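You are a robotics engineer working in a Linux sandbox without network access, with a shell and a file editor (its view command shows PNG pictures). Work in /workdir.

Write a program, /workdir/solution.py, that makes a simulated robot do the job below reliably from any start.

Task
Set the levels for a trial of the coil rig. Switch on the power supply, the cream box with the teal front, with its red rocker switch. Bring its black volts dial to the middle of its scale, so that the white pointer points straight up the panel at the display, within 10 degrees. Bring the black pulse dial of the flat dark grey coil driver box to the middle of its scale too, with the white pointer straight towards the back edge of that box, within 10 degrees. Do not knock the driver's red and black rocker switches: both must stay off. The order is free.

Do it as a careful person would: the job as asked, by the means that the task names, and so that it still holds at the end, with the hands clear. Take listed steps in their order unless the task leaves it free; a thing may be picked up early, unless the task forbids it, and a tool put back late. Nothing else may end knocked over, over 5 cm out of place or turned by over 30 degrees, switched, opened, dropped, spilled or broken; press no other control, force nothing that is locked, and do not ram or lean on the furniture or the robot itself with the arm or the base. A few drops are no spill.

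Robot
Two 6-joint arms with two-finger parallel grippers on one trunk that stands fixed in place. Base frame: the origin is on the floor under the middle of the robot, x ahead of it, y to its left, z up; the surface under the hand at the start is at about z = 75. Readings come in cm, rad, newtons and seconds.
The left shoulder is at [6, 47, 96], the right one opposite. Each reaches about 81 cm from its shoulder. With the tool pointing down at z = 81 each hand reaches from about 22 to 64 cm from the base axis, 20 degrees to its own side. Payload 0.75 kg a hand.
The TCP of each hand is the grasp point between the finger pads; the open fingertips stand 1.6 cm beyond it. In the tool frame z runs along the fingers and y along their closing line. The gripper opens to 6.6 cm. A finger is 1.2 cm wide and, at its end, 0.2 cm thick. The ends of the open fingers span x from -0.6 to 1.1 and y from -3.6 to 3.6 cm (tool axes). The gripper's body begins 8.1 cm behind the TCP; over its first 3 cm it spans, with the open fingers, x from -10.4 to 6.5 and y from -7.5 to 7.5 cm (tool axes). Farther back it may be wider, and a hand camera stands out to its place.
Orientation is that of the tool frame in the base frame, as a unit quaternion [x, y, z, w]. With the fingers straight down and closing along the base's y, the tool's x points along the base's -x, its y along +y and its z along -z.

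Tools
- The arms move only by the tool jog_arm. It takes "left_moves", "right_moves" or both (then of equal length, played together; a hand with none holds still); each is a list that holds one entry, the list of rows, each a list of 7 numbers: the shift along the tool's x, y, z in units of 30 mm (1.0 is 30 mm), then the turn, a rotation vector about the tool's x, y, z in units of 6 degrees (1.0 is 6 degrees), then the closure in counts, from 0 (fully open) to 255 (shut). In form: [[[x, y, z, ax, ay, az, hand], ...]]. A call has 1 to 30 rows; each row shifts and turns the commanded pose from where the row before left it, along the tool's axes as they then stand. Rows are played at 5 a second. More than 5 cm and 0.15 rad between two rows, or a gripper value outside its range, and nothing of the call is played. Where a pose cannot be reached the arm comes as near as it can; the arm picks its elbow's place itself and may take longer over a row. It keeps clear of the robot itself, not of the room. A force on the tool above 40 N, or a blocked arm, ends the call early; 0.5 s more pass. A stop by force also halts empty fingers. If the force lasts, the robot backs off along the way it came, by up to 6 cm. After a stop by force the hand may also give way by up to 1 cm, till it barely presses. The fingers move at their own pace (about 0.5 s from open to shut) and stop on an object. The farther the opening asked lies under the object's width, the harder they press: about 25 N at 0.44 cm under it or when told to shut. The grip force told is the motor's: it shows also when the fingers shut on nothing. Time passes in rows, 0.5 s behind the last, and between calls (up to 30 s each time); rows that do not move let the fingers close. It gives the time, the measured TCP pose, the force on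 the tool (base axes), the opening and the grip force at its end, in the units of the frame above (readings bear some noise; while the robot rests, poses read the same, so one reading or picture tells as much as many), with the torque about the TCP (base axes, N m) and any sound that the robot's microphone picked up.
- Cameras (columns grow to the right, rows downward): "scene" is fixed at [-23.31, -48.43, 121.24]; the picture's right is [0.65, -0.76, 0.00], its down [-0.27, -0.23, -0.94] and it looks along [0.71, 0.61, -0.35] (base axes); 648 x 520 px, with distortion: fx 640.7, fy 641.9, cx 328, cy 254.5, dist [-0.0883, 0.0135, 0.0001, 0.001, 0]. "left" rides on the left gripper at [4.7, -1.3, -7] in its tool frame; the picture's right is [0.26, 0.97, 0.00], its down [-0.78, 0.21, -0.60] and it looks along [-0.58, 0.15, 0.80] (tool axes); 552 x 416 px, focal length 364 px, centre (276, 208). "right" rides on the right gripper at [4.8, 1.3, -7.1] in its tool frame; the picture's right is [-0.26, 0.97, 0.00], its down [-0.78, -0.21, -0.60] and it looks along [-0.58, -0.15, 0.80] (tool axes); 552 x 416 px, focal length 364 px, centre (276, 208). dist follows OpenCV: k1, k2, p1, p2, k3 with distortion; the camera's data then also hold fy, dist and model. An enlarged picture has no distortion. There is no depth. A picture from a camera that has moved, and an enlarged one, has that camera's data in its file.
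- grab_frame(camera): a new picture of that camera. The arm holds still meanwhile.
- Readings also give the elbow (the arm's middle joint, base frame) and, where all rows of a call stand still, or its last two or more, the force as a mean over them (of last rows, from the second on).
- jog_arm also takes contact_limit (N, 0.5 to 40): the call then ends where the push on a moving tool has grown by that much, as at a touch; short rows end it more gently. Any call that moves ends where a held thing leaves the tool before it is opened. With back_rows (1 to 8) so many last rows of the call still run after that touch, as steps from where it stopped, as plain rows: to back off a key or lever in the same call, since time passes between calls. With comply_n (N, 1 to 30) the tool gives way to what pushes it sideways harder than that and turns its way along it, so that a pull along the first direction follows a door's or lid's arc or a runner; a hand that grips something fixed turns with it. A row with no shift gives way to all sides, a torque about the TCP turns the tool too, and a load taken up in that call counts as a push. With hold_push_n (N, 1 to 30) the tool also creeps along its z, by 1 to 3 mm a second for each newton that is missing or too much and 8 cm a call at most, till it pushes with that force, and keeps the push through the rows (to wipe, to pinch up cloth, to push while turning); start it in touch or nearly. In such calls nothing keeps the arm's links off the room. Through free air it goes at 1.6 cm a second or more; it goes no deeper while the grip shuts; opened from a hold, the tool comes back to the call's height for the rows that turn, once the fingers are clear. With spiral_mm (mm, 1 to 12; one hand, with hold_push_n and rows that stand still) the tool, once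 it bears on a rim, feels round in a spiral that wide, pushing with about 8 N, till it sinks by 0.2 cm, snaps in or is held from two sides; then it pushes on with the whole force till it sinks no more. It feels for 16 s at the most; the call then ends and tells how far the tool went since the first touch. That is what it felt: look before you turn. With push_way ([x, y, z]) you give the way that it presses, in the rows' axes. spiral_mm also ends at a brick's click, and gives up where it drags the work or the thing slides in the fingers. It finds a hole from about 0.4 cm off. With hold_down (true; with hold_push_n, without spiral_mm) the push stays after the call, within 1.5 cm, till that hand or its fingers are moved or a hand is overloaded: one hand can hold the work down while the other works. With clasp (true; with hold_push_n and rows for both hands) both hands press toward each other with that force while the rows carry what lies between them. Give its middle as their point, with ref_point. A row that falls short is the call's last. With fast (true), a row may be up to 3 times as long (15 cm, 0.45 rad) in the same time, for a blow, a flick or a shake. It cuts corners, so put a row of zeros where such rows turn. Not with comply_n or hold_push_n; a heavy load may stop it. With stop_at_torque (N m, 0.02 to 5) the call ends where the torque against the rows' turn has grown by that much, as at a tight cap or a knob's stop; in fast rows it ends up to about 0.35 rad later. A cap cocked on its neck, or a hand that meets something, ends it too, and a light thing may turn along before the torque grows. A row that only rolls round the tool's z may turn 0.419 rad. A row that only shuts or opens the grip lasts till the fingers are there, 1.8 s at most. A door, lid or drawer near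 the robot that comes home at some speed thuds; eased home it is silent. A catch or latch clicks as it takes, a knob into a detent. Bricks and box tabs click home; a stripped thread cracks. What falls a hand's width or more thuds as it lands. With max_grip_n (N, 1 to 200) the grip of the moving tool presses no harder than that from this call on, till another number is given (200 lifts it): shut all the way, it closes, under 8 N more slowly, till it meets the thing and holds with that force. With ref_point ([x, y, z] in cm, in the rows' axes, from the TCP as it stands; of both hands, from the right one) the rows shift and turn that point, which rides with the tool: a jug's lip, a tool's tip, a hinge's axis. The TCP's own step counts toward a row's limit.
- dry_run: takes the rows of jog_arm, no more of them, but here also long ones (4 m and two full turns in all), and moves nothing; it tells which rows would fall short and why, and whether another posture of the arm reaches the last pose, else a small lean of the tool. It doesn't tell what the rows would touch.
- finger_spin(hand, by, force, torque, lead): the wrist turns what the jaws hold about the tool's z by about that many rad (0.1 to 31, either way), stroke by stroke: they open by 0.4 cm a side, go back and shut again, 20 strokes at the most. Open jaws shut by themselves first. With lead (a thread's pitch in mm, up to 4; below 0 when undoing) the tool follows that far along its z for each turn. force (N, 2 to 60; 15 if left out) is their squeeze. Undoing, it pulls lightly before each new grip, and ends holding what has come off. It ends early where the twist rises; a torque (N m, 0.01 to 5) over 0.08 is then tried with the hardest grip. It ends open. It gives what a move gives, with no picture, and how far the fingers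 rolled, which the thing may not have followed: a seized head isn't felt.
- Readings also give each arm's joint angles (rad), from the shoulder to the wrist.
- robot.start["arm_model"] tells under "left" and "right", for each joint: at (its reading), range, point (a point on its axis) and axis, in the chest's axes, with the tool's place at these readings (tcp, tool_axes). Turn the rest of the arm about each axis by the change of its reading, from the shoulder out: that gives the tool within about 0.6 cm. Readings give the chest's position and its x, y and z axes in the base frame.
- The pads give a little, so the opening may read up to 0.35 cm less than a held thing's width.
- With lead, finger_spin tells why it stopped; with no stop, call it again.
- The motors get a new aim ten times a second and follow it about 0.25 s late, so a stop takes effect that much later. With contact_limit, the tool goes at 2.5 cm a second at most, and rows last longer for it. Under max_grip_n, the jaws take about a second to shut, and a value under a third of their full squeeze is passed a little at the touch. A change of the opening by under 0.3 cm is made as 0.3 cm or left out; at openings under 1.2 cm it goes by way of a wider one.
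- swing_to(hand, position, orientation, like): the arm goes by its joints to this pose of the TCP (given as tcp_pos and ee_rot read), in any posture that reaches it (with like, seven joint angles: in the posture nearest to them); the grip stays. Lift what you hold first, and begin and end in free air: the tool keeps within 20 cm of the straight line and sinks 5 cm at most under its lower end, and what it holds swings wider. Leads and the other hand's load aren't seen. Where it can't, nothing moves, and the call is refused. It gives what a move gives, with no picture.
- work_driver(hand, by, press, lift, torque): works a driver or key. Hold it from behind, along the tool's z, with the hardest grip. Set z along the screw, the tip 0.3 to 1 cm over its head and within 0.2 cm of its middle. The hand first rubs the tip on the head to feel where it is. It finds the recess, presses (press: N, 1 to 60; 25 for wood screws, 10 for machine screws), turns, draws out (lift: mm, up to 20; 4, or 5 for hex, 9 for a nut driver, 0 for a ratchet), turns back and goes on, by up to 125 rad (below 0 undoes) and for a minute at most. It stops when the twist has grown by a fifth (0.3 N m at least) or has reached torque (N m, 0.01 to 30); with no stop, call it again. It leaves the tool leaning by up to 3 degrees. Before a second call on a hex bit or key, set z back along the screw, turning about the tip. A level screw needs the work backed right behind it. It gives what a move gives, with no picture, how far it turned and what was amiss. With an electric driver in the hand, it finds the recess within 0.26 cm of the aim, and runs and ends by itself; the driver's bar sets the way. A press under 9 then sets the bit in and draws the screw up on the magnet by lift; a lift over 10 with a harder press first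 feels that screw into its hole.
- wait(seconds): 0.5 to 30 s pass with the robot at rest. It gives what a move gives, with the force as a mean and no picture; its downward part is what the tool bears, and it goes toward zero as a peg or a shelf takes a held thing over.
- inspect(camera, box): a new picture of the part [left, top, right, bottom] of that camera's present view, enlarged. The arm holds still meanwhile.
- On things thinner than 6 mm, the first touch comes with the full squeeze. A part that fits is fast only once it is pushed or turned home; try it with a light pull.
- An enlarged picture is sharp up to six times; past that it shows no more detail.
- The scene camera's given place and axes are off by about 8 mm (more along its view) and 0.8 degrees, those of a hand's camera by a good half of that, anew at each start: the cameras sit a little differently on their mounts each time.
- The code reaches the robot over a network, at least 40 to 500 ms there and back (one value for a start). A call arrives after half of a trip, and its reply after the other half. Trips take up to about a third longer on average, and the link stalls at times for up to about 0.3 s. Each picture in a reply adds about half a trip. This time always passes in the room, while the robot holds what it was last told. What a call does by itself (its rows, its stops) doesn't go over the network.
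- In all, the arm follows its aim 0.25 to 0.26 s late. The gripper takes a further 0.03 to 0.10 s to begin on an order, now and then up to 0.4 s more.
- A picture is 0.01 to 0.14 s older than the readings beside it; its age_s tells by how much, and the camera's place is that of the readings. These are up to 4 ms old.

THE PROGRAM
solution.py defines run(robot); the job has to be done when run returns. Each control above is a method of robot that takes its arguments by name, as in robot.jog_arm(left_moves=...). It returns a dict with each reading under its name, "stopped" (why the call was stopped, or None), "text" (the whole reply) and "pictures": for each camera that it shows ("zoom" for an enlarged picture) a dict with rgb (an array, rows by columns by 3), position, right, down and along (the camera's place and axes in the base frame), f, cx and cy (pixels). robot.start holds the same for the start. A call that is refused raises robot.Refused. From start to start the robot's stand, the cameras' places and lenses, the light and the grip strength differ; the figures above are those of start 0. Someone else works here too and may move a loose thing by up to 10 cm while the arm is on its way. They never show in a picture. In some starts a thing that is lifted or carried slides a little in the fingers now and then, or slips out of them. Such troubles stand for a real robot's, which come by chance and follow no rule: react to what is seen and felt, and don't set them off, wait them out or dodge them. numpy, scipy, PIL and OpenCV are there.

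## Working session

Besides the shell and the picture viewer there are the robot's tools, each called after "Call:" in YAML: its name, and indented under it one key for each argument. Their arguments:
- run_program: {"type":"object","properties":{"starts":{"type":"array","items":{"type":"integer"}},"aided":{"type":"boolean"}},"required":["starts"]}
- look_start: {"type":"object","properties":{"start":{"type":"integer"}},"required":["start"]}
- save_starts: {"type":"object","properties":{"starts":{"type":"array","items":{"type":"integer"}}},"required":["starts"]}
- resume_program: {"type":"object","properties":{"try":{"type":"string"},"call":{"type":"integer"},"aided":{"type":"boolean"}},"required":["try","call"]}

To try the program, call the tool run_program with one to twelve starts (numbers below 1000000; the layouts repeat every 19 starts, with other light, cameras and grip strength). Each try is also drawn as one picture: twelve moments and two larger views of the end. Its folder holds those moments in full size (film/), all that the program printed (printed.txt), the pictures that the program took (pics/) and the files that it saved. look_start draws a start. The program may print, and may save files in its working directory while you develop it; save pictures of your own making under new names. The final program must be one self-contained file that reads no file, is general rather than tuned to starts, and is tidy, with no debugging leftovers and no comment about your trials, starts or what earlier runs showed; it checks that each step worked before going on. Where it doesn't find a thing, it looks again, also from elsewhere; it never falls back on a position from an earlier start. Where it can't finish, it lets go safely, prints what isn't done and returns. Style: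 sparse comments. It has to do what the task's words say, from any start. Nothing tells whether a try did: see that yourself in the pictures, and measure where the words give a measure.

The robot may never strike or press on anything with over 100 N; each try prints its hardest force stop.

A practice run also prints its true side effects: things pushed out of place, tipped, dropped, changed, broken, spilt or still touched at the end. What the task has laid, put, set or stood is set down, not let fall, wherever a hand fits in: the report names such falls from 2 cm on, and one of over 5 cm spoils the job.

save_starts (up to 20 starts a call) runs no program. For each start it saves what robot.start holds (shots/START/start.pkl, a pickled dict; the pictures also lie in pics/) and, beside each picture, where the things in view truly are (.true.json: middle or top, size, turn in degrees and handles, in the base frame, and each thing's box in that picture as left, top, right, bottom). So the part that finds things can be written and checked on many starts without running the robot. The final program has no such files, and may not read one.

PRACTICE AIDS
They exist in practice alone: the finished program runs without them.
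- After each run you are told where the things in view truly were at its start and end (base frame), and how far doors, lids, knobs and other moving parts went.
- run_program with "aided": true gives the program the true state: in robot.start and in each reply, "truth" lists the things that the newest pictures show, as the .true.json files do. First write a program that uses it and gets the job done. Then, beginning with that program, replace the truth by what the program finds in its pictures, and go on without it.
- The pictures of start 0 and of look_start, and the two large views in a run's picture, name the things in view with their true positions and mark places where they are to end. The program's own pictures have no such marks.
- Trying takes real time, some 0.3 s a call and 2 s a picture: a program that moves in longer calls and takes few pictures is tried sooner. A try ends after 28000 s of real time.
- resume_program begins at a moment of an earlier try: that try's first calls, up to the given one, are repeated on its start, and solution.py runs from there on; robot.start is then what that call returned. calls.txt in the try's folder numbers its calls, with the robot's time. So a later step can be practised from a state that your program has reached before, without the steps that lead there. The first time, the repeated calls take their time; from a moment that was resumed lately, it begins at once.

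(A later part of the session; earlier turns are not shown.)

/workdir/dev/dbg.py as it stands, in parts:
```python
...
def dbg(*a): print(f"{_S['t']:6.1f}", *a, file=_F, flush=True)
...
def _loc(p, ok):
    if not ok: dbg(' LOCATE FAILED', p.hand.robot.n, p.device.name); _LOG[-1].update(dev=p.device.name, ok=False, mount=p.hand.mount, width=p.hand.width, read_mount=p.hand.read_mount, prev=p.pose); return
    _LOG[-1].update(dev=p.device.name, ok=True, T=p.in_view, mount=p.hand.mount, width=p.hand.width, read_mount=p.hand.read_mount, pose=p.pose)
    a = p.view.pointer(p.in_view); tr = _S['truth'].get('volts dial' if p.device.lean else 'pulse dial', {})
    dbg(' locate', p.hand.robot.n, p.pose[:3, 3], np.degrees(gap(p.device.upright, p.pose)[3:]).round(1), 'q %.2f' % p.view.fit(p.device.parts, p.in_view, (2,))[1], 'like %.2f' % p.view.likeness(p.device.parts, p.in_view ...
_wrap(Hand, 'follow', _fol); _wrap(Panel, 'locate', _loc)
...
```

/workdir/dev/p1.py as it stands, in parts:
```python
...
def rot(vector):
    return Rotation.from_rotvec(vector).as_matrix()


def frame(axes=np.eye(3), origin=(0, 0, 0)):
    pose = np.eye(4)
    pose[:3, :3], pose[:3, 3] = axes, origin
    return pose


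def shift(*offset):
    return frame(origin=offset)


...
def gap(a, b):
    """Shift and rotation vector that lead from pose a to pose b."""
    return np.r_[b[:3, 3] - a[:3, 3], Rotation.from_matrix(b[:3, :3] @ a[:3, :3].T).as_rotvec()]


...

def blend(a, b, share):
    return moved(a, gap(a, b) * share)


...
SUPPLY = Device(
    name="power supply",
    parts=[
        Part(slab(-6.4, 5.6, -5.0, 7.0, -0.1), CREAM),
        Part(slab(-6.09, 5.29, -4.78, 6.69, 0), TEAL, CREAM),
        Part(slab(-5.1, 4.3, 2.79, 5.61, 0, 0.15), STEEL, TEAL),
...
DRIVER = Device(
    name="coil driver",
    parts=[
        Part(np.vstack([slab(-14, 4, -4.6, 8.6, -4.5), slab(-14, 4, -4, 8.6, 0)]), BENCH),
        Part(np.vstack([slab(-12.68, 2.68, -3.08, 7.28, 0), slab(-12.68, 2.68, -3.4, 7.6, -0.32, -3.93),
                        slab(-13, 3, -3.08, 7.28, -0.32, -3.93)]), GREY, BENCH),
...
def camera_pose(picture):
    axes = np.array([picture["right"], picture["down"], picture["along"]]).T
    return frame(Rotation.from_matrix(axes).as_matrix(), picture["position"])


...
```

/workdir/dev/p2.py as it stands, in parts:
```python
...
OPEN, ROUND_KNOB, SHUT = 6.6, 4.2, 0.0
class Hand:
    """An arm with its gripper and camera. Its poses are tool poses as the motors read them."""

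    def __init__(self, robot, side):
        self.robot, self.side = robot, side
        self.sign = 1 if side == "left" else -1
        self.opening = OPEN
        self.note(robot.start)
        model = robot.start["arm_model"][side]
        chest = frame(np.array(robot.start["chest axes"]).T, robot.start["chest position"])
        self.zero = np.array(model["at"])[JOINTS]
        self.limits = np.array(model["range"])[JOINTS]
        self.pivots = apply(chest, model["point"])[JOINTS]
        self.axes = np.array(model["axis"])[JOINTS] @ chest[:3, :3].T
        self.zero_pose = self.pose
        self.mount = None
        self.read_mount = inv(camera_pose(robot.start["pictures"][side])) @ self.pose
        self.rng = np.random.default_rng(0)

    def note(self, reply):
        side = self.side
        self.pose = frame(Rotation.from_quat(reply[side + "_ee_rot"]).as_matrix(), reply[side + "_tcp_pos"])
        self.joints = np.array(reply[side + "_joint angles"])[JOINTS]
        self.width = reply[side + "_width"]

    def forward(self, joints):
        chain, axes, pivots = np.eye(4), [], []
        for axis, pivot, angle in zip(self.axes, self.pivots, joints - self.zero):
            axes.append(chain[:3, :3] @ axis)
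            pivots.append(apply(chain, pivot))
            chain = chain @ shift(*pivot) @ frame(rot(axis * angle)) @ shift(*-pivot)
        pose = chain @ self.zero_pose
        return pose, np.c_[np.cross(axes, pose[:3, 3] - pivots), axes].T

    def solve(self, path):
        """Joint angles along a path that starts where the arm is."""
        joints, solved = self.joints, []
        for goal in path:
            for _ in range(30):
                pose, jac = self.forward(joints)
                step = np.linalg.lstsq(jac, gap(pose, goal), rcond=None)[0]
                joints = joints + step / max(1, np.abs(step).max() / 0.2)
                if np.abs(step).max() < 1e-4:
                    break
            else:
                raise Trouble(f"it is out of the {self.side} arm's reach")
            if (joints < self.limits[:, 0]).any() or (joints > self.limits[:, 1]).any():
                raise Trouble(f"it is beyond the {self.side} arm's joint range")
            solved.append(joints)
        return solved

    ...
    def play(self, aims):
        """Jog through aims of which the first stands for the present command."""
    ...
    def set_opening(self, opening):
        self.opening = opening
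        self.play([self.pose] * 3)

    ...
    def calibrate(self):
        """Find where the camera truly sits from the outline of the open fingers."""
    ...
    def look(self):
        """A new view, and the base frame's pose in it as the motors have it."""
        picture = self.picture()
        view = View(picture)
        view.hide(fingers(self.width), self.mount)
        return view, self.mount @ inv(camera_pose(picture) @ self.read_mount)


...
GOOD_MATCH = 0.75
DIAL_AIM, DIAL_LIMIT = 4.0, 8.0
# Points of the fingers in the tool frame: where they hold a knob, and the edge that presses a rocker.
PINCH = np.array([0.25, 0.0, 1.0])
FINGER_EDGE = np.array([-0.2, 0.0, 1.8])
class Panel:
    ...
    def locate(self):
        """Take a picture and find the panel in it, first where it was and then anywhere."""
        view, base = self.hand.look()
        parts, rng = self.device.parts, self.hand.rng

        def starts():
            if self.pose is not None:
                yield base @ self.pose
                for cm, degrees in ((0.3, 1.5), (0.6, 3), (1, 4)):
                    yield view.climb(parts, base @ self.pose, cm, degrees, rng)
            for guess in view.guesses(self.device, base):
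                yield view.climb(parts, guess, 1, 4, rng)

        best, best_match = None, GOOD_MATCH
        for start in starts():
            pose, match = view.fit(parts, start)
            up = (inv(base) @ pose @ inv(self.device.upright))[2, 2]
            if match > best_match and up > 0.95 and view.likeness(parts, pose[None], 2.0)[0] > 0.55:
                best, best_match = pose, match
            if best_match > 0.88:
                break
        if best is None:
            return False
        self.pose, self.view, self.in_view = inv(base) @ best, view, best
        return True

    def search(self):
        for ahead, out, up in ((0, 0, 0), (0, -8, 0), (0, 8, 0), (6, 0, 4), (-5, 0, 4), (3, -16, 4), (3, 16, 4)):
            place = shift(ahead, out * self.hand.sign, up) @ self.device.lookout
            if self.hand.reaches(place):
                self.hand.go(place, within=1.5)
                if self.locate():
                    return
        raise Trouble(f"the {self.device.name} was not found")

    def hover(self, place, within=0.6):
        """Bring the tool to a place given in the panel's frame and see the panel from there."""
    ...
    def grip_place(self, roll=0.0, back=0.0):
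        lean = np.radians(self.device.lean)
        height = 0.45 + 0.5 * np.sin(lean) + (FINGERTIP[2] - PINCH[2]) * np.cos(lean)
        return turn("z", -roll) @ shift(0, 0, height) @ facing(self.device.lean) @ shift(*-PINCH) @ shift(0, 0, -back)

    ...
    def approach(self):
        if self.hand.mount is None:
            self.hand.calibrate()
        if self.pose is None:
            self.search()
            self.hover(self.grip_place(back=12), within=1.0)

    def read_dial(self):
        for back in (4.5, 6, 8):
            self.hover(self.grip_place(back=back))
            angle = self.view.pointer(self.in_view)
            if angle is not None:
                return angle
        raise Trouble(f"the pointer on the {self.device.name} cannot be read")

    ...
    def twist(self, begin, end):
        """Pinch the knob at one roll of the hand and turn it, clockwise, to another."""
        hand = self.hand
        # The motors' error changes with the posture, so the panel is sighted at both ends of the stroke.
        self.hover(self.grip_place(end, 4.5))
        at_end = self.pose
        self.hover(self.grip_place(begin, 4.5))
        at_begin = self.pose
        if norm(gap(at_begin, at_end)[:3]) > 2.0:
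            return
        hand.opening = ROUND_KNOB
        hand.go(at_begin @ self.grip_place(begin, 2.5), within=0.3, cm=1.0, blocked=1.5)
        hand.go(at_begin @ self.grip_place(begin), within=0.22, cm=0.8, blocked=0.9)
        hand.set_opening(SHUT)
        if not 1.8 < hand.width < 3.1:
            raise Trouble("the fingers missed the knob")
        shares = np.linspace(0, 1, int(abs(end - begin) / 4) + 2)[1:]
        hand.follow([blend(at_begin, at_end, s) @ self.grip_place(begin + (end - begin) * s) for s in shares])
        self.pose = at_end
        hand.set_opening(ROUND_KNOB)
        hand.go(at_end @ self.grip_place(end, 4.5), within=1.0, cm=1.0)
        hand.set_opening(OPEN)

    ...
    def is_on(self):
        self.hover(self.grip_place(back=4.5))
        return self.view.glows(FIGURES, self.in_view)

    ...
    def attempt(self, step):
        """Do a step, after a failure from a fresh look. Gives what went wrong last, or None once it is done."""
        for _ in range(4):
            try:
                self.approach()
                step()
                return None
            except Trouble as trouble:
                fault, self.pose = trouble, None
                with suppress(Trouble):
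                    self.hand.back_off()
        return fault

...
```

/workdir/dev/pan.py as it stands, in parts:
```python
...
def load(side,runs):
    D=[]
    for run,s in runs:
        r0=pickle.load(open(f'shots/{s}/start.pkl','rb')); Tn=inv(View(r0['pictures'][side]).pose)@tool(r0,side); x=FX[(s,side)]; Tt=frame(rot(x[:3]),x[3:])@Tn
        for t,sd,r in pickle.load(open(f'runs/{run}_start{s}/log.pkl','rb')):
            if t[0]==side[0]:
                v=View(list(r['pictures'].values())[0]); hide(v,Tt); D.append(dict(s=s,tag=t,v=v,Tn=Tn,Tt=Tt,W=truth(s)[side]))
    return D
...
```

```bash
cd /workdir; export OMP_NUM_THREADS=1 OPENBLAS_NUM_THREADS=1; cat > dev/t6.py <<'EOF'
import pickle,glob,numpy as np,sys
exec(open('dev/p1.py').read()); exec(open('dev/p2.py').read())
np.set_printoptions(precision=2,suppress=True,linewidth=200)
for f in sorted(glob.glob('runs/00[67]_*/log.pkl')):
    L=pickle.load(open(f,'rb'))
    for dev in (DRIVER,SUPPLY):
        S=[l for l in L if l.get('ok') and l['dev']==dev.name][:4]
        raw=[];cor=[];d=[];E=[]
        for l in S:
            tool=camera_pose(l['pic'])@l['read_mount']; P=l['pose']
            C=dev.upright[:3,:3]@P[:3,:3].T
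            x=P[:3,3]-tool[:3,3]; raw.append(P[:3,3]); cor.append(tool[:3,3]+C@x); d.append(norm(x)); E.append(np.degrees(gap(dev.upright,P)[3:]))
        raw,cor,d=map(np.array,(raw,cor,d))
        j=next(k for k in range(len(d)) if d[k]<8.5) if (d<8.5).any() else -1
        print(f[9:-8].ljust(11),dev.name[:4],'d',d[[0,j-1,j]].round(),'E',E[j].round(),'raw',raw[0]-raw[j],raw[j-1]-raw[j],'cor',cor[0]-cor[j],cor[j-1]-cor[j])
EOF
python dev/t6.py
```

```text
start20     coil d [33. 12.  7.] E [-1.  0.  5.] raw [0.86 1.63 0.13] [-0.02 -0.07  0.01] cor [ 0.05 -0.04 -0.28] [-0.02  0.05  0.01]
start20     powe d [29. 12.  7.] E [ 2. -1.  1.] raw [-0.17  0.22 -0.5 ] [0.07 0.11 0.05] cor [-0.1   0.11 -0.34] [0.05 0.   0.01]
start22     coil d [26. 13.  7.] E [-0. -2.  3.] raw [0.68 0.99 0.25] [ 0.25  0.03 -0.  ] cor [-0.12  0.31 -0.2 ] [-0.01  0.08  0.  ]
start22     powe d [21. 13.  7.] E [-5.  2.  4.] raw [-0.22 -1.06  0.33] [-0.27 -0.16 -0.35] cor [-0.18 -0.77  0.22] [-0.03 -0.08 -0.07]
start24     coil d [29. 12.  7.] E [ 2. -1. -2.] raw [-0.4   0.55 -0.16] [ 0.08  0.24 -0.01] cor [-0.32  0.33 -0.09] [-0.    0.07  0.  ]
start24     powe d [26. 12.  7.] E [-1. -0.  3.] raw [-0.46  0.7  -0.66] [0.03 0.23 0.03] cor [-0.37 -0.28 -0.45] [0.01 0.01 0.03]
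start1019   coil d [26. 14.  7.] E [ 2.  2. -6.] raw [-1.37 -0.68 -0.72] [-0.23  0.4   0.  ] cor [-0.14  0.01 -0.09] [-0.04  0.05 -0.04]
start1019   powe d [22. 14.  7.] E [-2. -2.  1.] raw [ 0.38  1.03 -0.2 ] [0.12 0.06 0.27] cor [ 0.06  0.44 -0.38] [0.   0.06 0.06]
start10781  coil d [29. 15.  7.] E [-0. -0. -1.] raw [ 0.11 -0.4   0.18] [ 0.07 -0.09  0.  ] cor [ 0.07 -0.02  0.02] [ 0.02 -0.01  0.01]
start10781  powe d [26. 15.  6.] E [3. 1. 1.] raw [-1.01 -0.39 -0.95] [-0.02  0.3  -0.03] cor [-0.56 -0.48 -0.41] [ 0.04 -0.05 -0.02]
start11893  coil d [29. 15.  7.] E [-1. -1.  3.] raw [0.84 0.64 0.48] [ 0.27 -0.19 -0.01] cor [ 0.1   0.08 -0.14] [ 0.06  0.   -0.03]
start11893  powe d [26. 14.  7.] E [ 4. -4. -3.] raw [ 0.71  0.97 -0.11] [0.25 0.03 0.42] cor [ 0.21  0.85 -0.76] [0.05 0.12 0.07]
start12964  coil d [26. 14.  7.] E [ 1.  2. -1.] raw [-0.82 -0.04 -0.56] [-0.23  0.23  0.02] cor [-0.08 -0.09 -0.  ] [-0.03  0.03  0.  ]
start12964  powe d [21. 14.  7.] E [-4.  0. -0.] raw [ 0.92 -0.06  0.67] [ 0.04 -0.35  0.02] cor [0.46 0.13 0.11] [0.05 0.04 0.05]
start2043   coil d [32. 14.  7.] E [-1.  1. -2.] raw [-0.21 -1.4  -0.2 ] [-0.18 -0.16 -0.01] cor [ 0.08 -0.25 -0.16] [0.   0.03 0.01]
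start2043   powe d [29. 14.  6.] E [-1.  1.  1.] raw [-0.39 -0.54 -0.4 ] [-0.14  0.05 -0.25] cor [-0.23 -0.55 -0.15] [-0.02  0.04 -0.06]
start3057   coil d [29. 14.  7.] E [ 1.  2. -3.] raw [-1.09 -0.91 -0.8 ] [-0.29  0.25  0.04] cor [-0.11 -0.05 -0.11] [-0.04  0.08  0.02]
start3057   powe d [25. 14.  6.] E [ 1. -1. -1.] raw [ 0.51  0.39 -0.06] [ 0.13 -0.    0.2 ] cor [ 0.26  0.36 -0.37] [0.04 0.07 0.06]
start4111   coil d [34. 14.  7.] E [-11.  -2.   3.] raw [ 2.78 -1.84  3.02] [ 0.43 -1.34  0.38] cor [ 0.56 -0.72 -0.89] [-0.03 -0.03 -0.  ]
start4111   powe d [29. 14.  7.] E [-2. -1. -0.] raw [0.62 0.65 0.43] [ 0.06 -0.11  0.14] cor [ 0.23  0.37 -0.18] [-0.01  0.06  0.03]
start5230   coil d [29. 14.  7.] E [ 2. -1. -2.] raw [-0.34  0.42 -0.13] [0.12 0.27 0.01] cor [-0.28  0.32 -0.11] [-0.04  0.05  0.01]
start5230   powe d [26. 14.  7.] E [-1. -0.  3.] raw [-0.52  0.54 -0.69] [-0.05  0.27 -0.03] cor [-0.37 -0.33 -0.43] [-0.03 -0.   -0.02]
start6302   coil d [32. 14.  7.] E [ 4.  2. -6.] raw [-1.29 -1.21 -0.95] [ 0.02  0.34 -0.08] cor [-0.39  0.05 -0.12] [-0.14 -0.05 -0.12]
start6302   powe d [30. 15.  7.] E [0. 2. 4.] raw [-1.51  0.09 -1.49] [-0.24  0.47 -0.33] cor [-0.61 -0.75 -0.21] [ 0.01 -0.08 -0.02]
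start7421   coil d [30. 15.  7.] E [-2. -0.  4.] raw [0.95 0.63 0.4 ] [ 0.2  -0.25 -0.02] cor [ 0.17  0.07 -0.2 ] [ 0.04  0.02 -0.04]
start7421   powe d [25. 14.  7.] E [ 1. -2. -2.] raw [1.01 0.87 0.29] [ 0.21 -0.15  0.34] cor [ 0.52  0.78 -0.47] [0.1  0.09 0.1 ]
start8555   coil d [29. 14.  7.] E [ 2. -1. -2.] raw [-0.35  0.52 -0.14] [ 0.14  0.29 -0.01] cor [-0.36  0.35 -0.16] [ 0.03  0.04 -0.03]
start8555   powe d [26. 14.  7.] E [-1. -0.  3.] raw [-0.5   0.61 -0.66] [-0.04  0.33 -0.01] cor [-0.36 -0.22 -0.42] [-0.04  0.02 -0.02]
start9677   coil d [26. 14.  7.] E [ 1.  1. -1.] raw [-0.77 -0.06 -0.52] [-0.22  0.23  0.02] cor [-0.11 -0.11 -0.01] [-0.04  0.05  0.02]
start9677   powe d [21. 14.  7.] E [-4.  1. -0.] raw [ 0.81 -0.06  0.67] [ 0.02 -0.33  0.03] cor [0.43 0.19 0.16] [0.06 0.07 0.05]
```

```bash
cd /workdir; cp solution.py dev/solution_007.py; cp dev/p2.py dev/p2_007.py; python - <<'EOF'
s=open('dev/p2.py').read()
def rep(a,b):
    global s
    assert s.count(a)==1,a
    s=s.replace(a,b)
rep('''    """An arm with its gripper and camera. Its poses are tool poses as the motors read them."""
''','''    """An arm with its gripper and camera.

    The motors tell the tool's place well, but not its attitude: skew turns the one they read into the true one.
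    """
''')
rep('''        self.opening = OPEN
        self.note(robot.start)
''','''        self.opening, self.skew = OPEN, np.eye(3)
        self.note(robot.start)
''')
rep('self.zero_pose = self.pose','self.zero_pose = self.read_pose')
rep('[side])) @ self.pose','[side])) @ self.read_pose')
rep('''        self.pose = frame(Rotation.from_quat(reply''','''        self.read_pose = frame(Rotation.from_quat(reply''')
rep('''    def forward(self, joints):''','''    @property
    def pose(self):
        return skewed(self.read_pose, self.skew)

    def forward(self, joints):''')
rep('gap(pose, goal), rcond','gap(pose, skewed(goal, self.skew.T)), rcond')
rep('self.play([self.pose] * 3)','self.play([self.read_pose] * 3)')
rep('''"""A new view, and the base frame's pose in it as the motors have it."""''','''"""A new view, and the base frame's pose in it."""''')
rep('inv(camera_pose(picture) @ self.read_mount)','inv(skewed(camera_pose(picture) @ self.read_mount, self.skew))')
rep('''            up = (inv(base) @ pose @ inv(self.device.upright))[2, 2]
            if match > best_match and up > 0.95 and''','''            upright = self.device.up(inv(base) @ pose)[2] > 0.95
            if match > best_match and upright and''') if False else None
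rep('''        self.pose, self.view, self.in_view = inv(base) @ best, view, best
        return True

    def search(self):
''','''        self.pose, self.view, self.in_view = inv(base) @ best, view, best
        self.straighten(np.cross((self.pose @ inv(self.device.upright))[:3, 2], [0, 0, 1]))
        return True

    def straighten(self, vector):
        """Correct the tool's attitude, and what was seen from it, by a rotation vector."""
        about = shift(*self.hand.pose[:3, 3])
        self.pose = about @ frame(rot(vector)) @ inv(about) @ self.pose
        self.hand.skew = rot(vector) @ self.hand.skew

    def search(self):
        self.hand.skew = np.eye(3)
''')
rep('''        if self.hand.mount is None:
            self.hand.calibrate()
        if self.pose is None:
            self.search()
            self.hover(self.grip_place(back=12), within=1.0)
''','''        """Find the panel and close in on it. Its seeming drift on the way tells the error in the tool's heading."""
        hand = self.hand
        if hand.mount is None:
            hand.calibrate()
        self.search()
        self.hover(self.grip_place(back=12), within=1.0)
        far_tool, far_panel = hand.pose, self.pose
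        self.hover(self.grip_place(back=HOVER))
        went = complex(*gap(far_tool, hand.pose)[:2])
        drift = complex(*gap(far_panel, self.pose)[:2])
        if abs(went) > 4 and abs(drift) < 0.25 * abs(went):
            self.straighten([0, 0, np.angle(went / (went - drift))])
''')
rep('''                self.approach()
                step()''','''                if self.pose is None:
                    self.approach()
                step()''')
rep('DIAL_AIM, DIAL_LIMIT = 4.0, 8.0\n','DIAL_AIM, DIAL_LIMIT = 4.0, 8.0\nHOVER = 4.5\n')
s=s.replace('for back in (4.5, 6, 8)','for back in (HOVER, 6, 8)').replace(', 4.5))',', HOVER))').replace('back=4.5','back=HOVER').replace('(end, 4.5), within','(end, HOVER), within')
open('dev/p2.py','w').write(s)
s=open('dev/p1.py').read()
rep('''def blend(a, b, share):''','''def skewed(pose, rotation):
    return frame(rotation @ pose[:3, :3], pose[:3, 3])


def blend(a, b, share):''')
open('dev/p1.py','w').write(s)
s=open('dev/dbg.py').read()
rep("np.degrees(gap(p.device.upright, p.pose)[3:]).round(1),","np.degrees(gap(p.device.upright, p.pose)[5]).round(1), np.degrees(Rotation.from_matrix(p.hand.skew).as_rotvec()).round(1),")
rep(", 'true', tr.get('now'), tr.get('pivot'))",")")
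open('dev/dbg.py','w').write(s)
EOF
grep -n "4\.5" dev/p2.py; cat dev/p1.py dev/p2.py dev/dbg.py > solution.py; python -m pyflakes solution.py 2>/dev/null | head; python -c "print([ (n,n%19) for n in (4111,19000,19002,19004,19009,19014,19015,19016)])"
```

```text
79:            steps = [a] + line(a, b, 4.5, 8.0)
157:HOVER = 4.5
[(4111, 7), (19000, 0), (19002, 2), (19004, 4), (19009, 9), (19014, 14), (19015, 15), (19016, 16)]
```

Call:
run_program:
  starts: [19007,19000,19002,19004,19009,19014,19015,19016]

```text
start 19007: the program ran to its end; ended at 170 s after 104 calls; force stops 0; side effects: none; picture: runs/008_start19007/film.png
truly, at the start (base frame, cm): supply power switch middle [56.1, 10.1, 78.0], turned to 8.0 degrees (shut 8.0, open -8.0); volts dial middle [55.6, 5.6, 80.5], turned to -100.0 degrees (shut -120.0, open 120.0); pulse dial middle [54.4, -24.0, 80.5], turned to -60.0 degrees (shut -120.0, open 120.0); arm switch middle [53.5, -12.8, 80.0], turned to 8.0 degrees (shut 8.0, open -8.0); auto switch middle [53.5, -16.2, 80.0], turned to 8.0 degrees (shut 8.0, open -8.0); sensor circuit board middle [53.0, 17.5, 75.8], turned -90.0 degrees; soldering iron middle [60.4, 25.5, 79.0], turned -90.0 degrees; soldering iron cord middle [51.1, 37.5, 75.7]; heat dial middle [60.5, 35.8, 83.4], turned to -60.0 degrees (shut -120.0, open 120.0); banana plug middle [54.8, 3.2, 77.0], turned -90.0 degrees; spare steel ball middle [61.0, 19.0, 75.9], turned -90.0 degrees; brass ball middle [61.0, 16.0, 75.9], turned -90.0 degrees; banana plug middle [54.8, 1.3, 77.0], turned -90.0 degrees; soldering iron rest middle [62.5, 25.5, 77.5], turned -90.0 degrees; ball tray middle [62.5, 17.5, 76.0], turned -90.0 degrees; fire button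 middle [53.5, -19.7, 79.7], slid to -0.0 (shut 0.0, open 0.2)
truly, at the end (base frame, cm): supply power switch middle [56.1, 10.0, 78.0], turned to -8.0 degrees (shut 8.0, open -8.0); volts dial middle [55.6, 5.5, 80.5], turned to -0.5 degrees (shut -120.0, open 120.0); pulse dial middle [54.4, -24.0, 80.5], turned to -0.4 degrees (shut -120.0, open 120.0); arm switch middle [53.5, -12.8, 80.0], turned to 8.0 degrees (shut 8.0, open -8.0); auto switch middle [53.5, -16.2, 80.0], turned to 8.0 degrees (shut 8.0, open -8.0); fire button middle [53.5, -19.7, 79.7], slid to -0.0 (shut 0.0, open 0.2); soldering iron cord middle [51.1, 37.5, 75.7]; soldering iron middle [60.4, 25.5, 79.0], turned -90.0 degrees; sensor circuit board middle [53.0, 17.5, 75.8], turned -90.0 degrees; fuse carrier middle [60.1, -25.0, 81.3], turned -90.0 degrees; coil driver middle [56.5, -19.0, 78.1], turned -90.0 degrees; driver power plug middle [60.3, -12.6, 81.7], turned -90.0 degrees; spare steel ball middle [61.0, 19.0, 75.9], turned -90.0 degrees; soldering iron rest middle [62.5, 25.5, 77.5], turned -90.0 degrees; soldering station middle [63.4, 37.5, 78.7], turned -90.0 degrees; brass ball middle [61.0, 16.0, 75.9], turned -90.0 degrees
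truly, parts that move: supply power switch turns from 8 (shut) to -8 (open) degrees: 8 at the start, -8 to 8 on the way, -8 at the end; volts dial turns from -120 (shut) to 120 (open) degrees: -100 at the start, -100 to -0.5 on the way, -0.5 at the end; pulse dial turns from -120 (shut) to 120 (open) degrees: -60 at the start, -60 to -0.4 on the way, -0.4 at the end; arm switch turns from 8 (shut) to -8 (open) degrees: 8 at the start, 8 to 8 on the way, 8 at the end; auto switch turns from 8 (shut) to -8 (open) degrees: 8 at the start, 8 to 8 on the way, 8 at the end; heat dial turns from -120 (shut) to 120 (open) degrees: -60 at the start, -60 to -60 on the way, -60 at the end; fire button slides from 0 (shut) to 2 (open) mm: -0 at the start, -0 to -0 on the way, -0 at the end; pliers handle turns from 0 (shut) to 30 (open) degrees: 0 at the start, 0 to 0 on the way, 0 at the end
Both dials are centred and the supply is on.

start 19000: the program ran to its end; ended at 114 s after 78 calls; force stops 0; side effects: none; picture: runs/008_start19000/film.png
truly, at the start (base frame, cm): supply power switch middle [46.1, 10.1, 78.0], turned to 8.0 degrees (shut 8.0, open -8.0); volts dial middle [45.6, 5.6, 80.5], turned to -100.0 degrees (shut -120.0, open 120.0); pulse dial middle [44.4, -24.0, 80.5], turned to -60.0 degrees (shut -120.0, open 120.0); arm switch middle [43.5, -12.8, 80.0], turned to 8.0 degrees (shut 8.0, open -8.0); auto switch middle [43.5, -16.2, 80.0], turned to 8.0 degrees (shut 8.0, open -8.0); fire button middle [43.5, -19.7, 79.7], slid to -0.0 (shut 0.0, open 0.2); sensor circuit board middle [43.0, 17.5, 75.8], turned -90.0 degrees; driver power plug middle [50.3, -12.6, 81.7], turned -90.0 degrees; banana plug middle [44.8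, 3.2, 77.0], turned -90.0 degrees; soldering iron middle [50.4, 25.5, 79.0], turned -90.0 degrees; fuse carrier middle [50.1, -25.0, 81.3], turned -90.0 degrees; banana plug middle [44.8, 1.3, 77.0], turned -90.0 degrees; coil driver middle [46.5, -19.0, 78.1], turned -90.0 degrees; power lead middle [47.0, -6.2, 78.8]; bench power supply middle [52.9, 6.0, 81.2], turned -90.0 degrees; power lead middle [46.8, -5.1, 78.6]
truly, at the end (base frame, cm): supply power switch middle [46.1, 10.0, 78.0], turned to -8.0 degrees (shut 8.0, open -8.0); volts dial middle [45.6, 5.5, 80.5], turned to -0.1 degrees (shut -120.0, open 120.0); pulse dial middle [44.6, -24.2, 80.5], turned to -0.2 degrees (shut -120.0, open 120.0); arm switch middle [43.5, -13.0, 80.0], turned to 8.0 degrees (shut 8.0, open -8.0); auto switch middle [43.5, -16.4, 80.0], turned to 8.0 degrees (shut 8.0, open -8.0); fire button middle [43.6, -19.9, 79.7], slid to -0.0 (shut 0.0, open 0.2); fuse carrier middle [50.3, -25.1, 81.3], turned -89.0 degrees; soldering iron middle [50.4, 25.5, 79.0], turned -90.0 degrees; coil driver middle [46.6, -19.1, 78.1], turned -89.0 degrees; sensor circuit board middle [43.0, 17.5, 75.8], turned -90.0 degrees; driver power plug middle [50.3, -12.7, 81.7], turned -89.0 degrees; soldering iron rest middle [52.5, 25.5, 77.5], turned -90.0 degrees; soldering station middle [53.4, 37.5, 78.7], turned -90.0 degrees; spare steel ball middle [51.0, 19.0, 75.9], turned -90.0 degrees; brass ball middle [51.0, 16.0, 75.9], turned -90.0 degrees; ball tray middle [52.5, 17.5, 76.0], turned -90.0 degrees
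truly, parts that move: supply power switch turns from 8 (shut) to -8 (open) degrees: 8 at the start, -8 to 8 on the way, -8 at the end; volts dial turns from -120 (shut) to 120 (open) degrees: -100 at the start, -100 to -0.1 on the way, -0.1 at the end; pulse dial turns from -120 (shut) to 120 (open) degrees: -60 at the start, -60.1 to -0.2 on the way, -0.2 at the end; arm switch turns from 8 (shut) to -8 (open) degrees: 8 at the start, 8 to 8 on the way, 8 at the end; auto switch turns from 8 (shut) to -8 (open) degrees: 8 at the start, 8 to 8 on the way, 8 at the end; fire button slides from 0 (shut) to 2 (open) mm: -0 at the start, -0 to -0 on the way, -0 at the end; pliers handle turns from 0 (shut) to 30 (open) degrees: 0 at the start, 0 to 0 on the way, 0 at the end
Both dials are centred and the supply is on.

start 19002: the program ran to its end; ended at 133 s after 88 calls; force stops 0; side effects: none; picture: runs/008_start19002/film.png
truly, at the start (base frame, cm): supply power switch middle [51.1, 10.1, 78.0], turned to 8.0 degrees (shut 8.0, open -8.0); volts dial middle [50.6, 5.6, 80.5], turned to -100.0 degrees (shut -120.0, open 120.0); pulse dial middle [49.4, -24.0, 80.5], turned to -60.0 degrees (shut -120.0, open 120.0); arm switch middle [48.5, -12.8, 80.0], turned to 8.0 degrees (shut 8.0, open -8.0); auto switch middle [48.5, -16.2, 80.0], turned to 8.0 degrees (shut 8.0, open -8.0); sensor circuit board middle [48.0, 17.5, 75.8], turned -90.0 degrees; fire button middle [48.5, -19.7, 79.7], slid to -0.0 (shut 0.0, open 0.2); soldering iron middle [55.4, 25.5, 79.0], turned -90.0 degrees; banana plug middle [49.8, 3.2, 77.0], turned -90.0 degrees; banana plug middle [49.8, 1.3, 77.0], turned -90.0 degrees; brass ball middle [56.0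, 16.0, 75.9], turned -90.0 degrees; spare steel ball middle [56.0, 19.0, 75.9], turned -90.0 degrees; bench power supply middle [57.9, 6.0, 81.2], turned -90.0 degrees; fuse carrier middle [55.1, -25.0, 81.3], turned -90.0 degrees; driver power plug middle [55.3, -12.6, 81.7], turned -90.0 degrees; coil driver middle [51.5, -19.0, 78.1], turned -90.0 degrees
truly, at the end (base frame, cm): supply power switch middle [51.1, 10.2, 78.0], turned to -8.0 degrees (shut 8.0, open -8.0); volts dial middle [50.6, 5.7, 80.5], turned to -0.6 degrees (shut -120.0, open 120.0); pulse dial middle [49.5, -24.0, 80.5], turned to 0.3 degrees (shut -120.0, open 120.0); arm switch middle [48.5, -12.8, 80.0], turned to 8.0 degrees (shut 8.0, open -8.0); auto switch middle [48.5, -16.2, 80.0], turned to 8.0 degrees (shut 8.0, open -8.0); fire button middle [48.6, -19.7, 79.7], slid to -0.0 (shut 0.0, open 0.2); soldering iron middle [55.4, 25.5, 79.0], turned -90.0 degrees; heat dial middle [55.5, 35.8, 83.4], turned to -60.0 degrees (shut -120.0, open 120.0); fuse carrier middle [55.2, -25.0, 81.3], turned -89.0 degrees; soldering iron cord middle [46.1, 37.5, 75.7]; sensor circuit board middle [48.0, 17.5, 75.8], turned -90.0 degrees; soldering station heater switch middle [55.3, 41.2, 82.9], turned to 8.0 degrees (shut 8.0, open -8.0); coil driver middle [51.6, -19.0, 78.1], turned -89.0 degrees; soldering station power switch middle [52.6, 40.8, 78.6], turned to 8.0 degrees (shut 8.0, open -8.0); driver power plug middle [55.3, -12.6, 81.7], turned -89.0 degrees; soldering iron rest middle [57.5, 25.5, 77.5], turned -90.0 degrees
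truly, parts that move: supply power switch turns from 8 (shut) to -8 (open) degrees: 8 at the start, -8 to 8 on the way, -8 at the end; volts dial turns from -120 (shut) to 120 (open) degrees: -100 at the start, -100.4 to -0.6 on the way, -0.6 at the end; pulse dial turns from -120 (shut) to 120 (open) degrees: -60 at the start, -60.1 to 0.3 on the way, 0.3 at the end; arm switch turns from 8 (shut) to -8 (open) degrees: 8 at the start, 8 to 8 on the way, 8 at the end; auto switch turns from 8 (shut) to -8 (open) degrees: 8 at the start, 8 to 8 on the way, 8 at the end; fire button slides from 0 (shut) to 2 (open) mm: -0 at the start, -0 to -0 on the way, -0 at the end; pliers handle turns from 0 (shut) to 30 (open) degrees: 0 at the start, 0 to 0 on the way, 0 at the end; heat dial turns from -120 (shut) to 120 (open) degrees: -60 at the start, -60 to -60 on the way, -60 at the end
Both dials are centred and the supply is on.

start 19004: the program ran to its end; ended at 142 s after 101 calls; force stops 0; side effects: none; picture: runs/008_start19004/film.png
truly, at the start (base frame, cm): supply power switch middle [56.1, 10.1, 78.0], turned to 8.0 degrees (shut 8.0, open -8.0); volts dial middle [55.6, 5.6, 80.5], turned to -100.0 degrees (shut -120.0, open 120.0); pulse dial middle [54.4, -24.0, 80.5], turned to -60.0 degrees (shut -120.0, open 120.0); arm switch middle [53.5, -12.8, 80.0], turned to 8.0 degrees (shut 8.0, open -8.0); auto switch middle [53.5, -16.2, 80.0], turned to 8.0 degrees (shut 8.0, open -8.0); fire button middle [53.5, -19.7, 79.7], slid to -0.0 (shut 0.0, open 0.2); driver power plug middle [60.3, -12.6, 81.7], turned -90.0 degrees; coil driver middle [56.5, -19.0, 78.1], turned -90.0 degrees; fuse carrier middle [60.1, -25.0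, 81.3], turned -90.0 degrees; power lead middle [57.0, -6.2, 78.8]; power lead middle [56.8, -5.1, 78.6]; banana plug middle [54.8, 1.3, 77.0], turned -90.0 degrees; banana plug middle [54.8, 3.2, 77.0], turned -90.0 degrees; sensor circuit board middle [53.0, 17.5, 75.8], turned -90.0 degrees; soldering iron middle [60.4, 25.5, 79.0], turned -90.0 degrees; bench power supply middle [62.9, 6.0, 81.2], turned -90.0 degrees
truly, at the end (base frame, cm): supply power switch middle [56.1, 10.1, 78.0], turned to -8.0 degrees (shut 8.0, open -8.0); volts dial middle [55.6, 5.6, 80.5], turned to -0.5 degrees (shut -120.0, open 120.0); pulse dial middle [54.3, -24.0, 80.5], turned to -0.4 degrees (shut -120.0, open 120.0); arm switch middle [53.4, -12.8, 80.0], turned to 8.0 degrees (shut 8.0, open -8.0); auto switch middle [53.4, -16.2, 80.0], turned to 8.0 degrees (shut 8.0, open -8.0); fire button middle [53.4, -19.7, 79.7], slid to -0.0 (shut 0.0, open 0.2); soldering iron cord middle [51.1, 37.5, 75.7]; fuse carrier middle [60.0, -25.0, 81.3], turned -90.0 degrees; soldering iron middle [60.4, 25.5, 79.0], turned -90.0 degrees; heat dial middle [60.5, 35.8, 83.4], turned to -60.0 degrees (shut -120.0, open 120.0); sensor circuit board middle [53.0, 17.5, 75.8], turned -90.0 degrees; coil driver middle [56.4, -19.0, 78.1], turned -90.0 degrees; soldering station heater switch middle [60.3, 41.2, 82.9], turned to 8.0 degrees (shut 8.0, open -8.0); soldering station power switch middle [57.6, 40.8, 78.6], turned to 8.0 degrees (shut 8.0, open -8.0); driver power plug middle [60.3, -12.6, 81.7], turned -90.0 degrees; spare steel ball middle [61.0, 19.0, 75.9], turned -90.0 degrees
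truly, parts that move: supply power switch turns from 8 (shut) to -8 (open) degrees: 8 at the start, -8 to 8 on the way, -8 at the end; volts dial turns from -120 (shut) to 120 (open) degrees: -100 at the start, -100 to -0.5 on the way, -0.5 at the end; pulse dial turns from -120 (shut) to 120 (open) degrees: -60 at the start, -60.2 to -0.4 on the way, -0.4 at the end; arm switch turns from 8 (shut) to -8 (open) degrees: 8 at the start, 8 to 8 on the way, 8 at the end; auto switch turns from 8 (shut) to -8 (open) degrees: 8 at the start, 8 to 8 on the way, 8 at the end; fire button slides from 0 (shut) to 2 (open) mm: -0 at the start, -0 to -0 on the way, -0 at the end; pliers handle turns from 0 (shut) to 30 (open) degrees: 0 at the start, 0 to 0 on the way, 0 at the end; heat dial turns from -120 (shut) to 120 (open) degrees: -60 at the start, -60 to -60 on the way, -60 at the end
Both dials are centred and the supply is on.

start 19009: the program ran to its end; ended at 156 s after 88 calls; force stops 0; side effects: none; picture: runs/008_start19009/film.png
truly, at the start (base frame, cm): supply power switch middle [46.1, 10.1, 78.0], turned to 8.0 degrees (shut 8.0, open -8.0); volts dial middle [45.6, 5.6, 80.5], turned to -100.0 degrees (shut -120.0, open 120.0); pulse dial middle [44.4, -24.0, 80.5], turned to -60.0 degrees (shut -120.0, open 120.0); arm switch middle [43.5, -12.8, 80.0], turned to 8.0 degrees (shut 8.0, open -8.0); auto switch middle [43.5, -16.2, 80.0], turned to 8.0 degrees (shut 8.0, open -8.0); fire button middle [43.5, -19.7, 79.7], slid to -0.0 (shut 0.0, open 0.2); driver power plug middle [50.3, -12.6, 81.7], turned -90.0 degrees; fuse carrier middle [50.1, -25.0, 81.3], turned -90.0 degrees; coil driver middle [46.5, -19.0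, 78.1], turned -90.0 degrees; soldering iron middle [50.4, 25.5, 79.0], turned -90.0 degrees; power lead middle [47.0, -6.2, 78.8]; power lead middle [46.8, -5.1, 78.6]; sensor circuit board middle [43.0, 17.5, 75.8], turned -90.0 degrees; heat dial middle [50.5, 35.8, 83.4], turned to -60.0 degrees (shut -120.0, open 120.0); spare steel ball middle [51.0, 19.0, 75.9], turned -90.0 degrees; brass ball middle [51.0, 16.0, 75.9], turned -90.0 degrees
truly, at the end (base frame, cm): supply power switch middle [46.1, 10.0, 78.0], turned to -8.0 degrees (shut 8.0, open -8.0); volts dial middle [45.6, 5.5, 80.5], turned to -0.3 degrees (shut -120.0, open 120.0); pulse dial middle [44.4, -24.0, 80.5], turned to 0.1 degrees (shut -120.0, open 120.0); arm switch middle [43.5, -12.8, 80.0], turned to 8.0 degrees (shut 8.0, open -8.0); auto switch middle [43.5, -16.2, 80.0], turned to 8.0 degrees (shut 8.0, open -8.0); fire button middle [43.5, -19.7, 79.7], slid to -0.0 (shut 0.0, open 0.2); fuse carrier middle [50.1, -25.0, 81.3], turned -90.0 degrees; heat dial middle [50.5, 35.8, 83.4], turned to -60.0 degrees (shut -120.0, open 120.0); soldering iron middle [50.4, 25.5, 79.0], turned -90.0 degrees; soldering iron cord middle [41.1, 37.5, 75.7]; coil driver middle [46.5, -19.0, 78.1], turned -90.0 degrees; sensor circuit board middle [43.0, 17.5, 75.8], turned -90.0 degrees; soldering station middle [53.4, 37.5, 78.7], turned -90.0 degrees; soldering iron rest middle [52.5, 25.5, 77.5], turned -90.0 degrees; spare steel ball middle [51.0, 19.0, 75.9], turned -90.0 degrees; brass ball middle [51.0, 16.0, 75.9], turned -90.0 degrees
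truly, parts that move: supply power switch turns from 8 (shut) to -8 (open) degrees: 8 at the start, -8 to 8 on the way, -8 at the end; volts dial turns from -120 (shut) to 120 (open) degrees: -100 at the start, -100 to -0.3 on the way, -0.3 at the end; pulse dial turns from -120 (shut) to 120 (open) degrees: -60 at the start, -60 to 0.1 on the way, 0.1 at the end; arm switch turns from 8 (shut) to -8 (open) degrees: 8 at the start, 8 to 8 on the way, 8 at the end; auto switch turns from 8 (shut) to -8 (open) degrees: 8 at the start, 8 to 8 on the way, 8 at the end; fire button slides from 0 (shut) to 2 (open) mm: -0 at the start, -0 to -0 on the way, -0 at the end; heat dial turns from -120 (shut) to 120 (open) degrees: -60 at the start, -60 to -60 on the way, -60 at the end; pliers handle turns from 0 (shut) to 30 (open) degrees: 0 at the start, 0 to 0 on the way, 0 at the end
Both dials are centred and the supply is on.

start 19014: the program ran to its end; ended at 165 s after 87 calls; force stops 0; side effects: none; picture: runs/008_start19014/film.png
truly, at the start (base frame, cm): supply power switch middle [51.1, 10.1, 78.0], turned to 8.0 degrees (shut 8.0, open -8.0); volts dial middle [50.6, 5.6, 80.5], turned to -100.0 degrees (shut -120.0, open 120.0); pulse dial middle [49.4, -24.0, 80.5], turned to -60.0 degrees (shut -120.0, open 120.0); arm switch middle [48.5, -12.8, 80.0], turned to 8.0 degrees (shut 8.0, open -8.0); auto switch middle [48.5, -16.2, 80.0], turned to 8.0 degrees (shut 8.0, open -8.0); sensor circuit board middle [48.0, 17.5, 75.8], turned -90.0 degrees; fire button middle [48.5, -19.7, 79.7], slid to -0.0 (shut 0.0, open 0.2); banana plug middle [49.8, 3.2, 77.0], turned -90.0 degrees; banana plug middle [49.8, 1.3, 77.0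], turned -90.0 degrees; soldering iron middle [55.4, 25.5, 79.0], turned -90.0 degrees; driver power plug middle [55.3, -12.6, 81.7], turned -90.0 degrees; bench power supply middle [57.9, 6.0, 81.2], turned -90.0 degrees; power lead middle [52.0, -6.2, 78.8]; power lead middle [51.8, -5.1, 78.6]; coil driver middle [51.5, -19.0, 78.1], turned -90.0 degrees; brass ball middle [56.0, 16.0, 75.9], turned -90.0 degrees
truly, at the end (base frame, cm): supply power switch middle [51.1, 10.0, 78.0], turned to -8.0 degrees (shut 8.0, open -8.0); volts dial middle [50.6, 5.5, 80.5], turned to -0.0 degrees (shut -120.0, open 120.0); pulse dial middle [49.3, -24.0, 80.5], turned to -0.0 degrees (shut -120.0, open 120.0); arm switch middle [48.5, -12.8, 80.0], turned to 8.0 degrees (shut 8.0, open -8.0); auto switch middle [48.4, -16.2, 80.0], turned to 8.0 degrees (shut 8.0, open -8.0); fire button middle [48.4, -19.7, 79.7], slid to -0.0 (shut 0.0, open 0.2); fuse carrier middle [55.0, -25.0, 81.3], turned -90.0 degrees; heat dial middle [55.5, 35.8, 83.4], turned to -60.0 degrees (shut -120.0, open 120.0); soldering iron middle [55.4, 25.5, 79.0], turned -90.0 degrees; soldering iron cord middle [46.1, 37.5, 75.7]; coil driver middle [51.4, -19.0, 78.1], turned -90.0 degrees; sensor circuit board middle [48.0, 17.5, 75.8], turned -90.0 degrees; soldering station heater switch middle [55.3, 41.2, 82.9], turned to 8.0 degrees (shut 8.0, open -8.0); soldering station power switch middle [52.6, 40.8, 78.6], turned to 8.0 degrees (shut 8.0, open -8.0); driver power plug middle [55.3, -12.6, 81.7], turned -90.0 degrees; soldering iron rest middle [57.5, 25.5, 77.5], turned -90.0 degrees
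truly, parts that move: supply power switch turns from 8 (shut) to -8 (open) degrees: 8 at the start, -8 to 8 on the way, -8 at the end; volts dial turns from -120 (shut) to 120 (open) degrees: -100 at the start, -100 to -0 on the way, -0 at the end; pulse dial turns from -120 (shut) to 120 (open) degrees: -60 at the start, -60.5 to 0.1 on the way, -0 at the end; arm switch turns from 8 (shut) to -8 (open) degrees: 8 at the start, 8 to 8 on the way, 8 at the end; auto switch turns from 8 (shut) to -8 (open) degrees: 8 at the start, 8 to 8 on the way, 8 at the end; fire button slides from 0 (shut) to 2 (open) mm: -0 at the start, -0 to -0 on the way, -0 at the end; pliers handle turns from 0 (shut) to 30 (open) degrees: 0 at the start, 0 to 0 on the way, 0 at the end; heat dial turns from -120 (shut) to 120 (open) degrees: -60 at the start, -60 to -60 on the way, -60 at the end
Both dials are centred and the supply is on.

start 19015: the program ran to its end; ended at 149 s after 95 calls; force stops 0; side effects: none; picture: runs/008_start19015/film.png
truly, at the start (base frame, cm): supply power switch middle [56.1, 10.1, 78.0], turned to 8.0 degrees (shut 8.0, open -8.0); volts dial middle [55.6, 5.6, 80.5], turned to -100.0 degrees (shut -120.0, open 120.0); pulse dial middle [54.4, -24.0, 80.5], turned to -60.0 degrees (shut -120.0, open 120.0); arm switch middle [53.5, -12.8, 80.0], turned to 8.0 degrees (shut 8.0, open -8.0); auto switch middle [53.5, -16.2, 80.0], turned to 8.0 degrees (shut 8.0, open -8.0); sensor circuit board middle [53.0, 17.5, 75.8], turned -90.0 degrees; soldering iron middle [60.4, 25.5, 79.0], turned -90.0 degrees; fire button middle [53.5, -19.7, 79.7], slid to -0.0 (shut 0.0, open 0.2); soldering iron cord middle [51.1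, 37.5, 75.7]; power lead middle [57.0, -6.2, 78.8]; power lead middle [56.8, -5.1, 78.6]; banana plug middle [54.8, 3.2, 77.0], turned -90.0 degrees; driver power plug middle [60.3, -12.6, 81.7], turned -90.0 degrees; heat dial middle [60.5, 35.8, 83.4], turned to -60.0 degrees (shut -120.0, open 120.0); spare steel ball middle [61.0, 19.0, 75.9], turned -90.0 degrees; banana plug middle [54.8, 1.3, 77.0], turned -90.0 degrees
truly, at the end (base frame, cm): supply power switch middle [56.1, 10.0, 78.0], turned to -8.0 degrees (shut 8.0, open -8.0); volts dial middle [55.6, 5.5, 80.5], turned to -0.0 degrees (shut -120.0, open 120.0); pulse dial middle [54.5, -24.1, 80.5], turned to 0.6 degrees (shut -120.0, open 120.0); arm switch middle [53.5, -12.9, 80.0], turned to 8.0 degrees (shut 8.0, open -8.0); auto switch middle [53.5, -16.3, 80.0], turned to 8.0 degrees (shut 8.0, open -8.0); fire button middle [53.6, -19.8, 79.7], slid to -0.0 (shut 0.0, open 0.2); soldering iron cord middle [51.1, 37.5, 75.7]; soldering iron middle [60.4, 25.5, 79.0], turned -90.0 degrees; fuse carrier middle [60.2, -25.0, 81.3], turned -89.0 degrees; sensor circuit board middle [53.0, 17.5, 75.8], turned -90.0 degrees; coil driver middle [56.6, -19.1, 78.1], turned -89.0 degrees; driver power plug middle [60.3, -12.6, 81.7], turned -89.0 degrees; spare steel ball middle [61.0, 19.0, 75.9], turned -90.0 degrees; soldering iron rest middle [62.5, 25.5, 77.5], turned -90.0 degrees; power lead middle [57.0, -6.2, 78.8]; soldering station middle [63.4, 37.5, 78.7], turned -90.0 degrees
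truly, parts that move: supply power switch turns from 8 (shut) to -8 (open) degrees: 8 at the start, -8 to 8 on the way, -8 at the end; volts dial turns from -120 (shut) to 120 (open) degrees: -100 at the start, -100 to -0 on the way, -0 at the end; pulse dial turns from -120 (shut) to 120 (open) degrees: -60 at the start, -60 to 0.7 on the way, 0.6 at the end; arm switch turns from 8 (shut) to -8 (open) degrees: 8 at the start, 8 to 8 on the way, 8 at the end; auto switch turns from 8 (shut) to -8 (open) degrees: 8 at the start, 8 to 8 on the way, 8 at the end; fire button slides from 0 (shut) to 2 (open) mm: -0 at the start, -0 to -0 on the way, -0 at the end; heat dial turns from -120 (shut) to 120 (open) degrees: -60 at the start, -60 to -60 on the way, -60 at the end; pliers handle turns from 0 (shut) to 30 (open) degrees: 0 at the start, 0 to 0 on the way, 0 at the end
Both dials are centred and the supply is on.

start 19016: the program ran to its end; ended at 157 s after 91 calls; force stops 0; side effects: none; picture: runs/008_start19016/film.png
truly, at the start (base frame, cm): supply power switch middle [51.1, 10.1, 78.0], turned to 8.0 degrees (shut 8.0, open -8.0); volts dial middle [50.6, 5.6, 80.5], turned to -100.0 degrees (shut -120.0, open 120.0); pulse dial middle [49.4, -24.0, 80.5], turned to -60.0 degrees (shut -120.0, open 120.0); arm switch middle [48.5, -12.8, 80.0], turned to 8.0 degrees (shut 8.0, open -8.0); auto switch middle [48.5, -16.2, 80.0], turned to 8.0 degrees (shut 8.0, open -8.0); fire button middle [48.5, -19.7, 79.7], slid to -0.0 (shut 0.0, open 0.2); fuse carrier middle [55.1, -25.0, 81.3], turned -90.0 degrees; coil driver middle [51.5, -19.0, 78.1], turned -90.0 degrees; sensor circuit board middle [48.0, 17.5, 75.8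], turned -90.0 degrees; driver power plug middle [55.3, -12.6, 81.7], turned -90.0 degrees; soldering iron middle [55.4, 25.5, 79.0], turned -90.0 degrees; banana plug middle [49.8, 3.2, 77.0], turned -90.0 degrees; spare steel ball middle [56.0, 19.0, 75.9], turned -90.0 degrees; brass ball middle [56.0, 16.0, 75.9], turned -90.0 degrees; power lead middle [52.0, -6.1, 78.8]; banana plug middle [49.8, 1.3, 77.0], turned -90.0 degrees
truly, at the end (base frame, cm): supply power switch middle [51.1, 10.1, 78.0], turned to -8.0 degrees (shut 8.0, open -8.0); volts dial middle [50.6, 5.6, 80.5], turned to -0.0 degrees (shut -120.0, open 120.0); pulse dial middle [49.4, -24.0, 80.5], turned to 0.5 degrees (shut -120.0, open 120.0); arm switch middle [48.5, -12.8, 80.0], turned to 8.0 degrees (shut 8.0, open -8.0); auto switch middle [48.5, -16.2, 80.0], turned to 8.0 degrees (shut 8.0, open -8.0); fire button middle [48.5, -19.7, 79.7], slid to -0.0 (shut 0.0, open 0.2); fuse carrier middle [55.1, -25.0, 81.3], turned -90.0 degrees; soldering iron middle [55.4, 25.5, 79.0], turned -90.0 degrees; heat dial middle [55.5, 35.8, 83.4], turned to -60.0 degrees (shut -120.0, open 120.0); soldering iron cord middle [46.1, 37.5, 75.7]; sensor circuit board middle [48.0, 17.5, 75.8], turned -90.0 degrees; coil driver middle [51.5, -19.0, 78.1], turned -90.0 degrees; soldering station heater switch middle [55.3, 41.2, 82.9], turned to 8.0 degrees (shut 8.0, open -8.0); soldering station power switch middle [52.6, 40.8, 78.6], turned to 8.0 degrees (shut 8.0, open -8.0); driver power plug middle [55.3, -12.6, 81.7], turned -90.0 degrees; soldering iron rest middle [57.5, 25.5, 77.5], turned -90.0 degrees
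truly, parts that move: supply power switch turns from 8 (shut) to -8 (open) degrees: 8 at the start, -8 to 8 on the way, -8 at the end; volts dial turns from -120 (shut) to 120 (open) degrees: -100 at the start, -100 to 2.2 on the way, -0 at the end; pulse dial turns from -120 (shut) to 120 (open) degrees: -60 at the start, -60 to 0.5 on the way, 0.5 at the end; arm switch turns from 8 (shut) to -8 (open) degrees: 8 at the start, 8 to 8 on the way, 8 at the end; auto switch turns from 8 (shut) to -8 (open) degrees: 8 at the start, 8 to 8 on the way, 8 at the end; fire button slides from 0 (shut) to 2 (open) mm: -0 at the start, -0 to -0 on the way, -0 at the end; heat dial turns from -120 (shut) to 120 (open) degrees: -60 at the start, -60 to -60 on the way, -60 at the end; pliers handle turns from 0 (shut) to 30 (open) degrees: 0 at the start, 0 to 0 on the way, 0 at the end
Both dials are centred and the supply is on.
```

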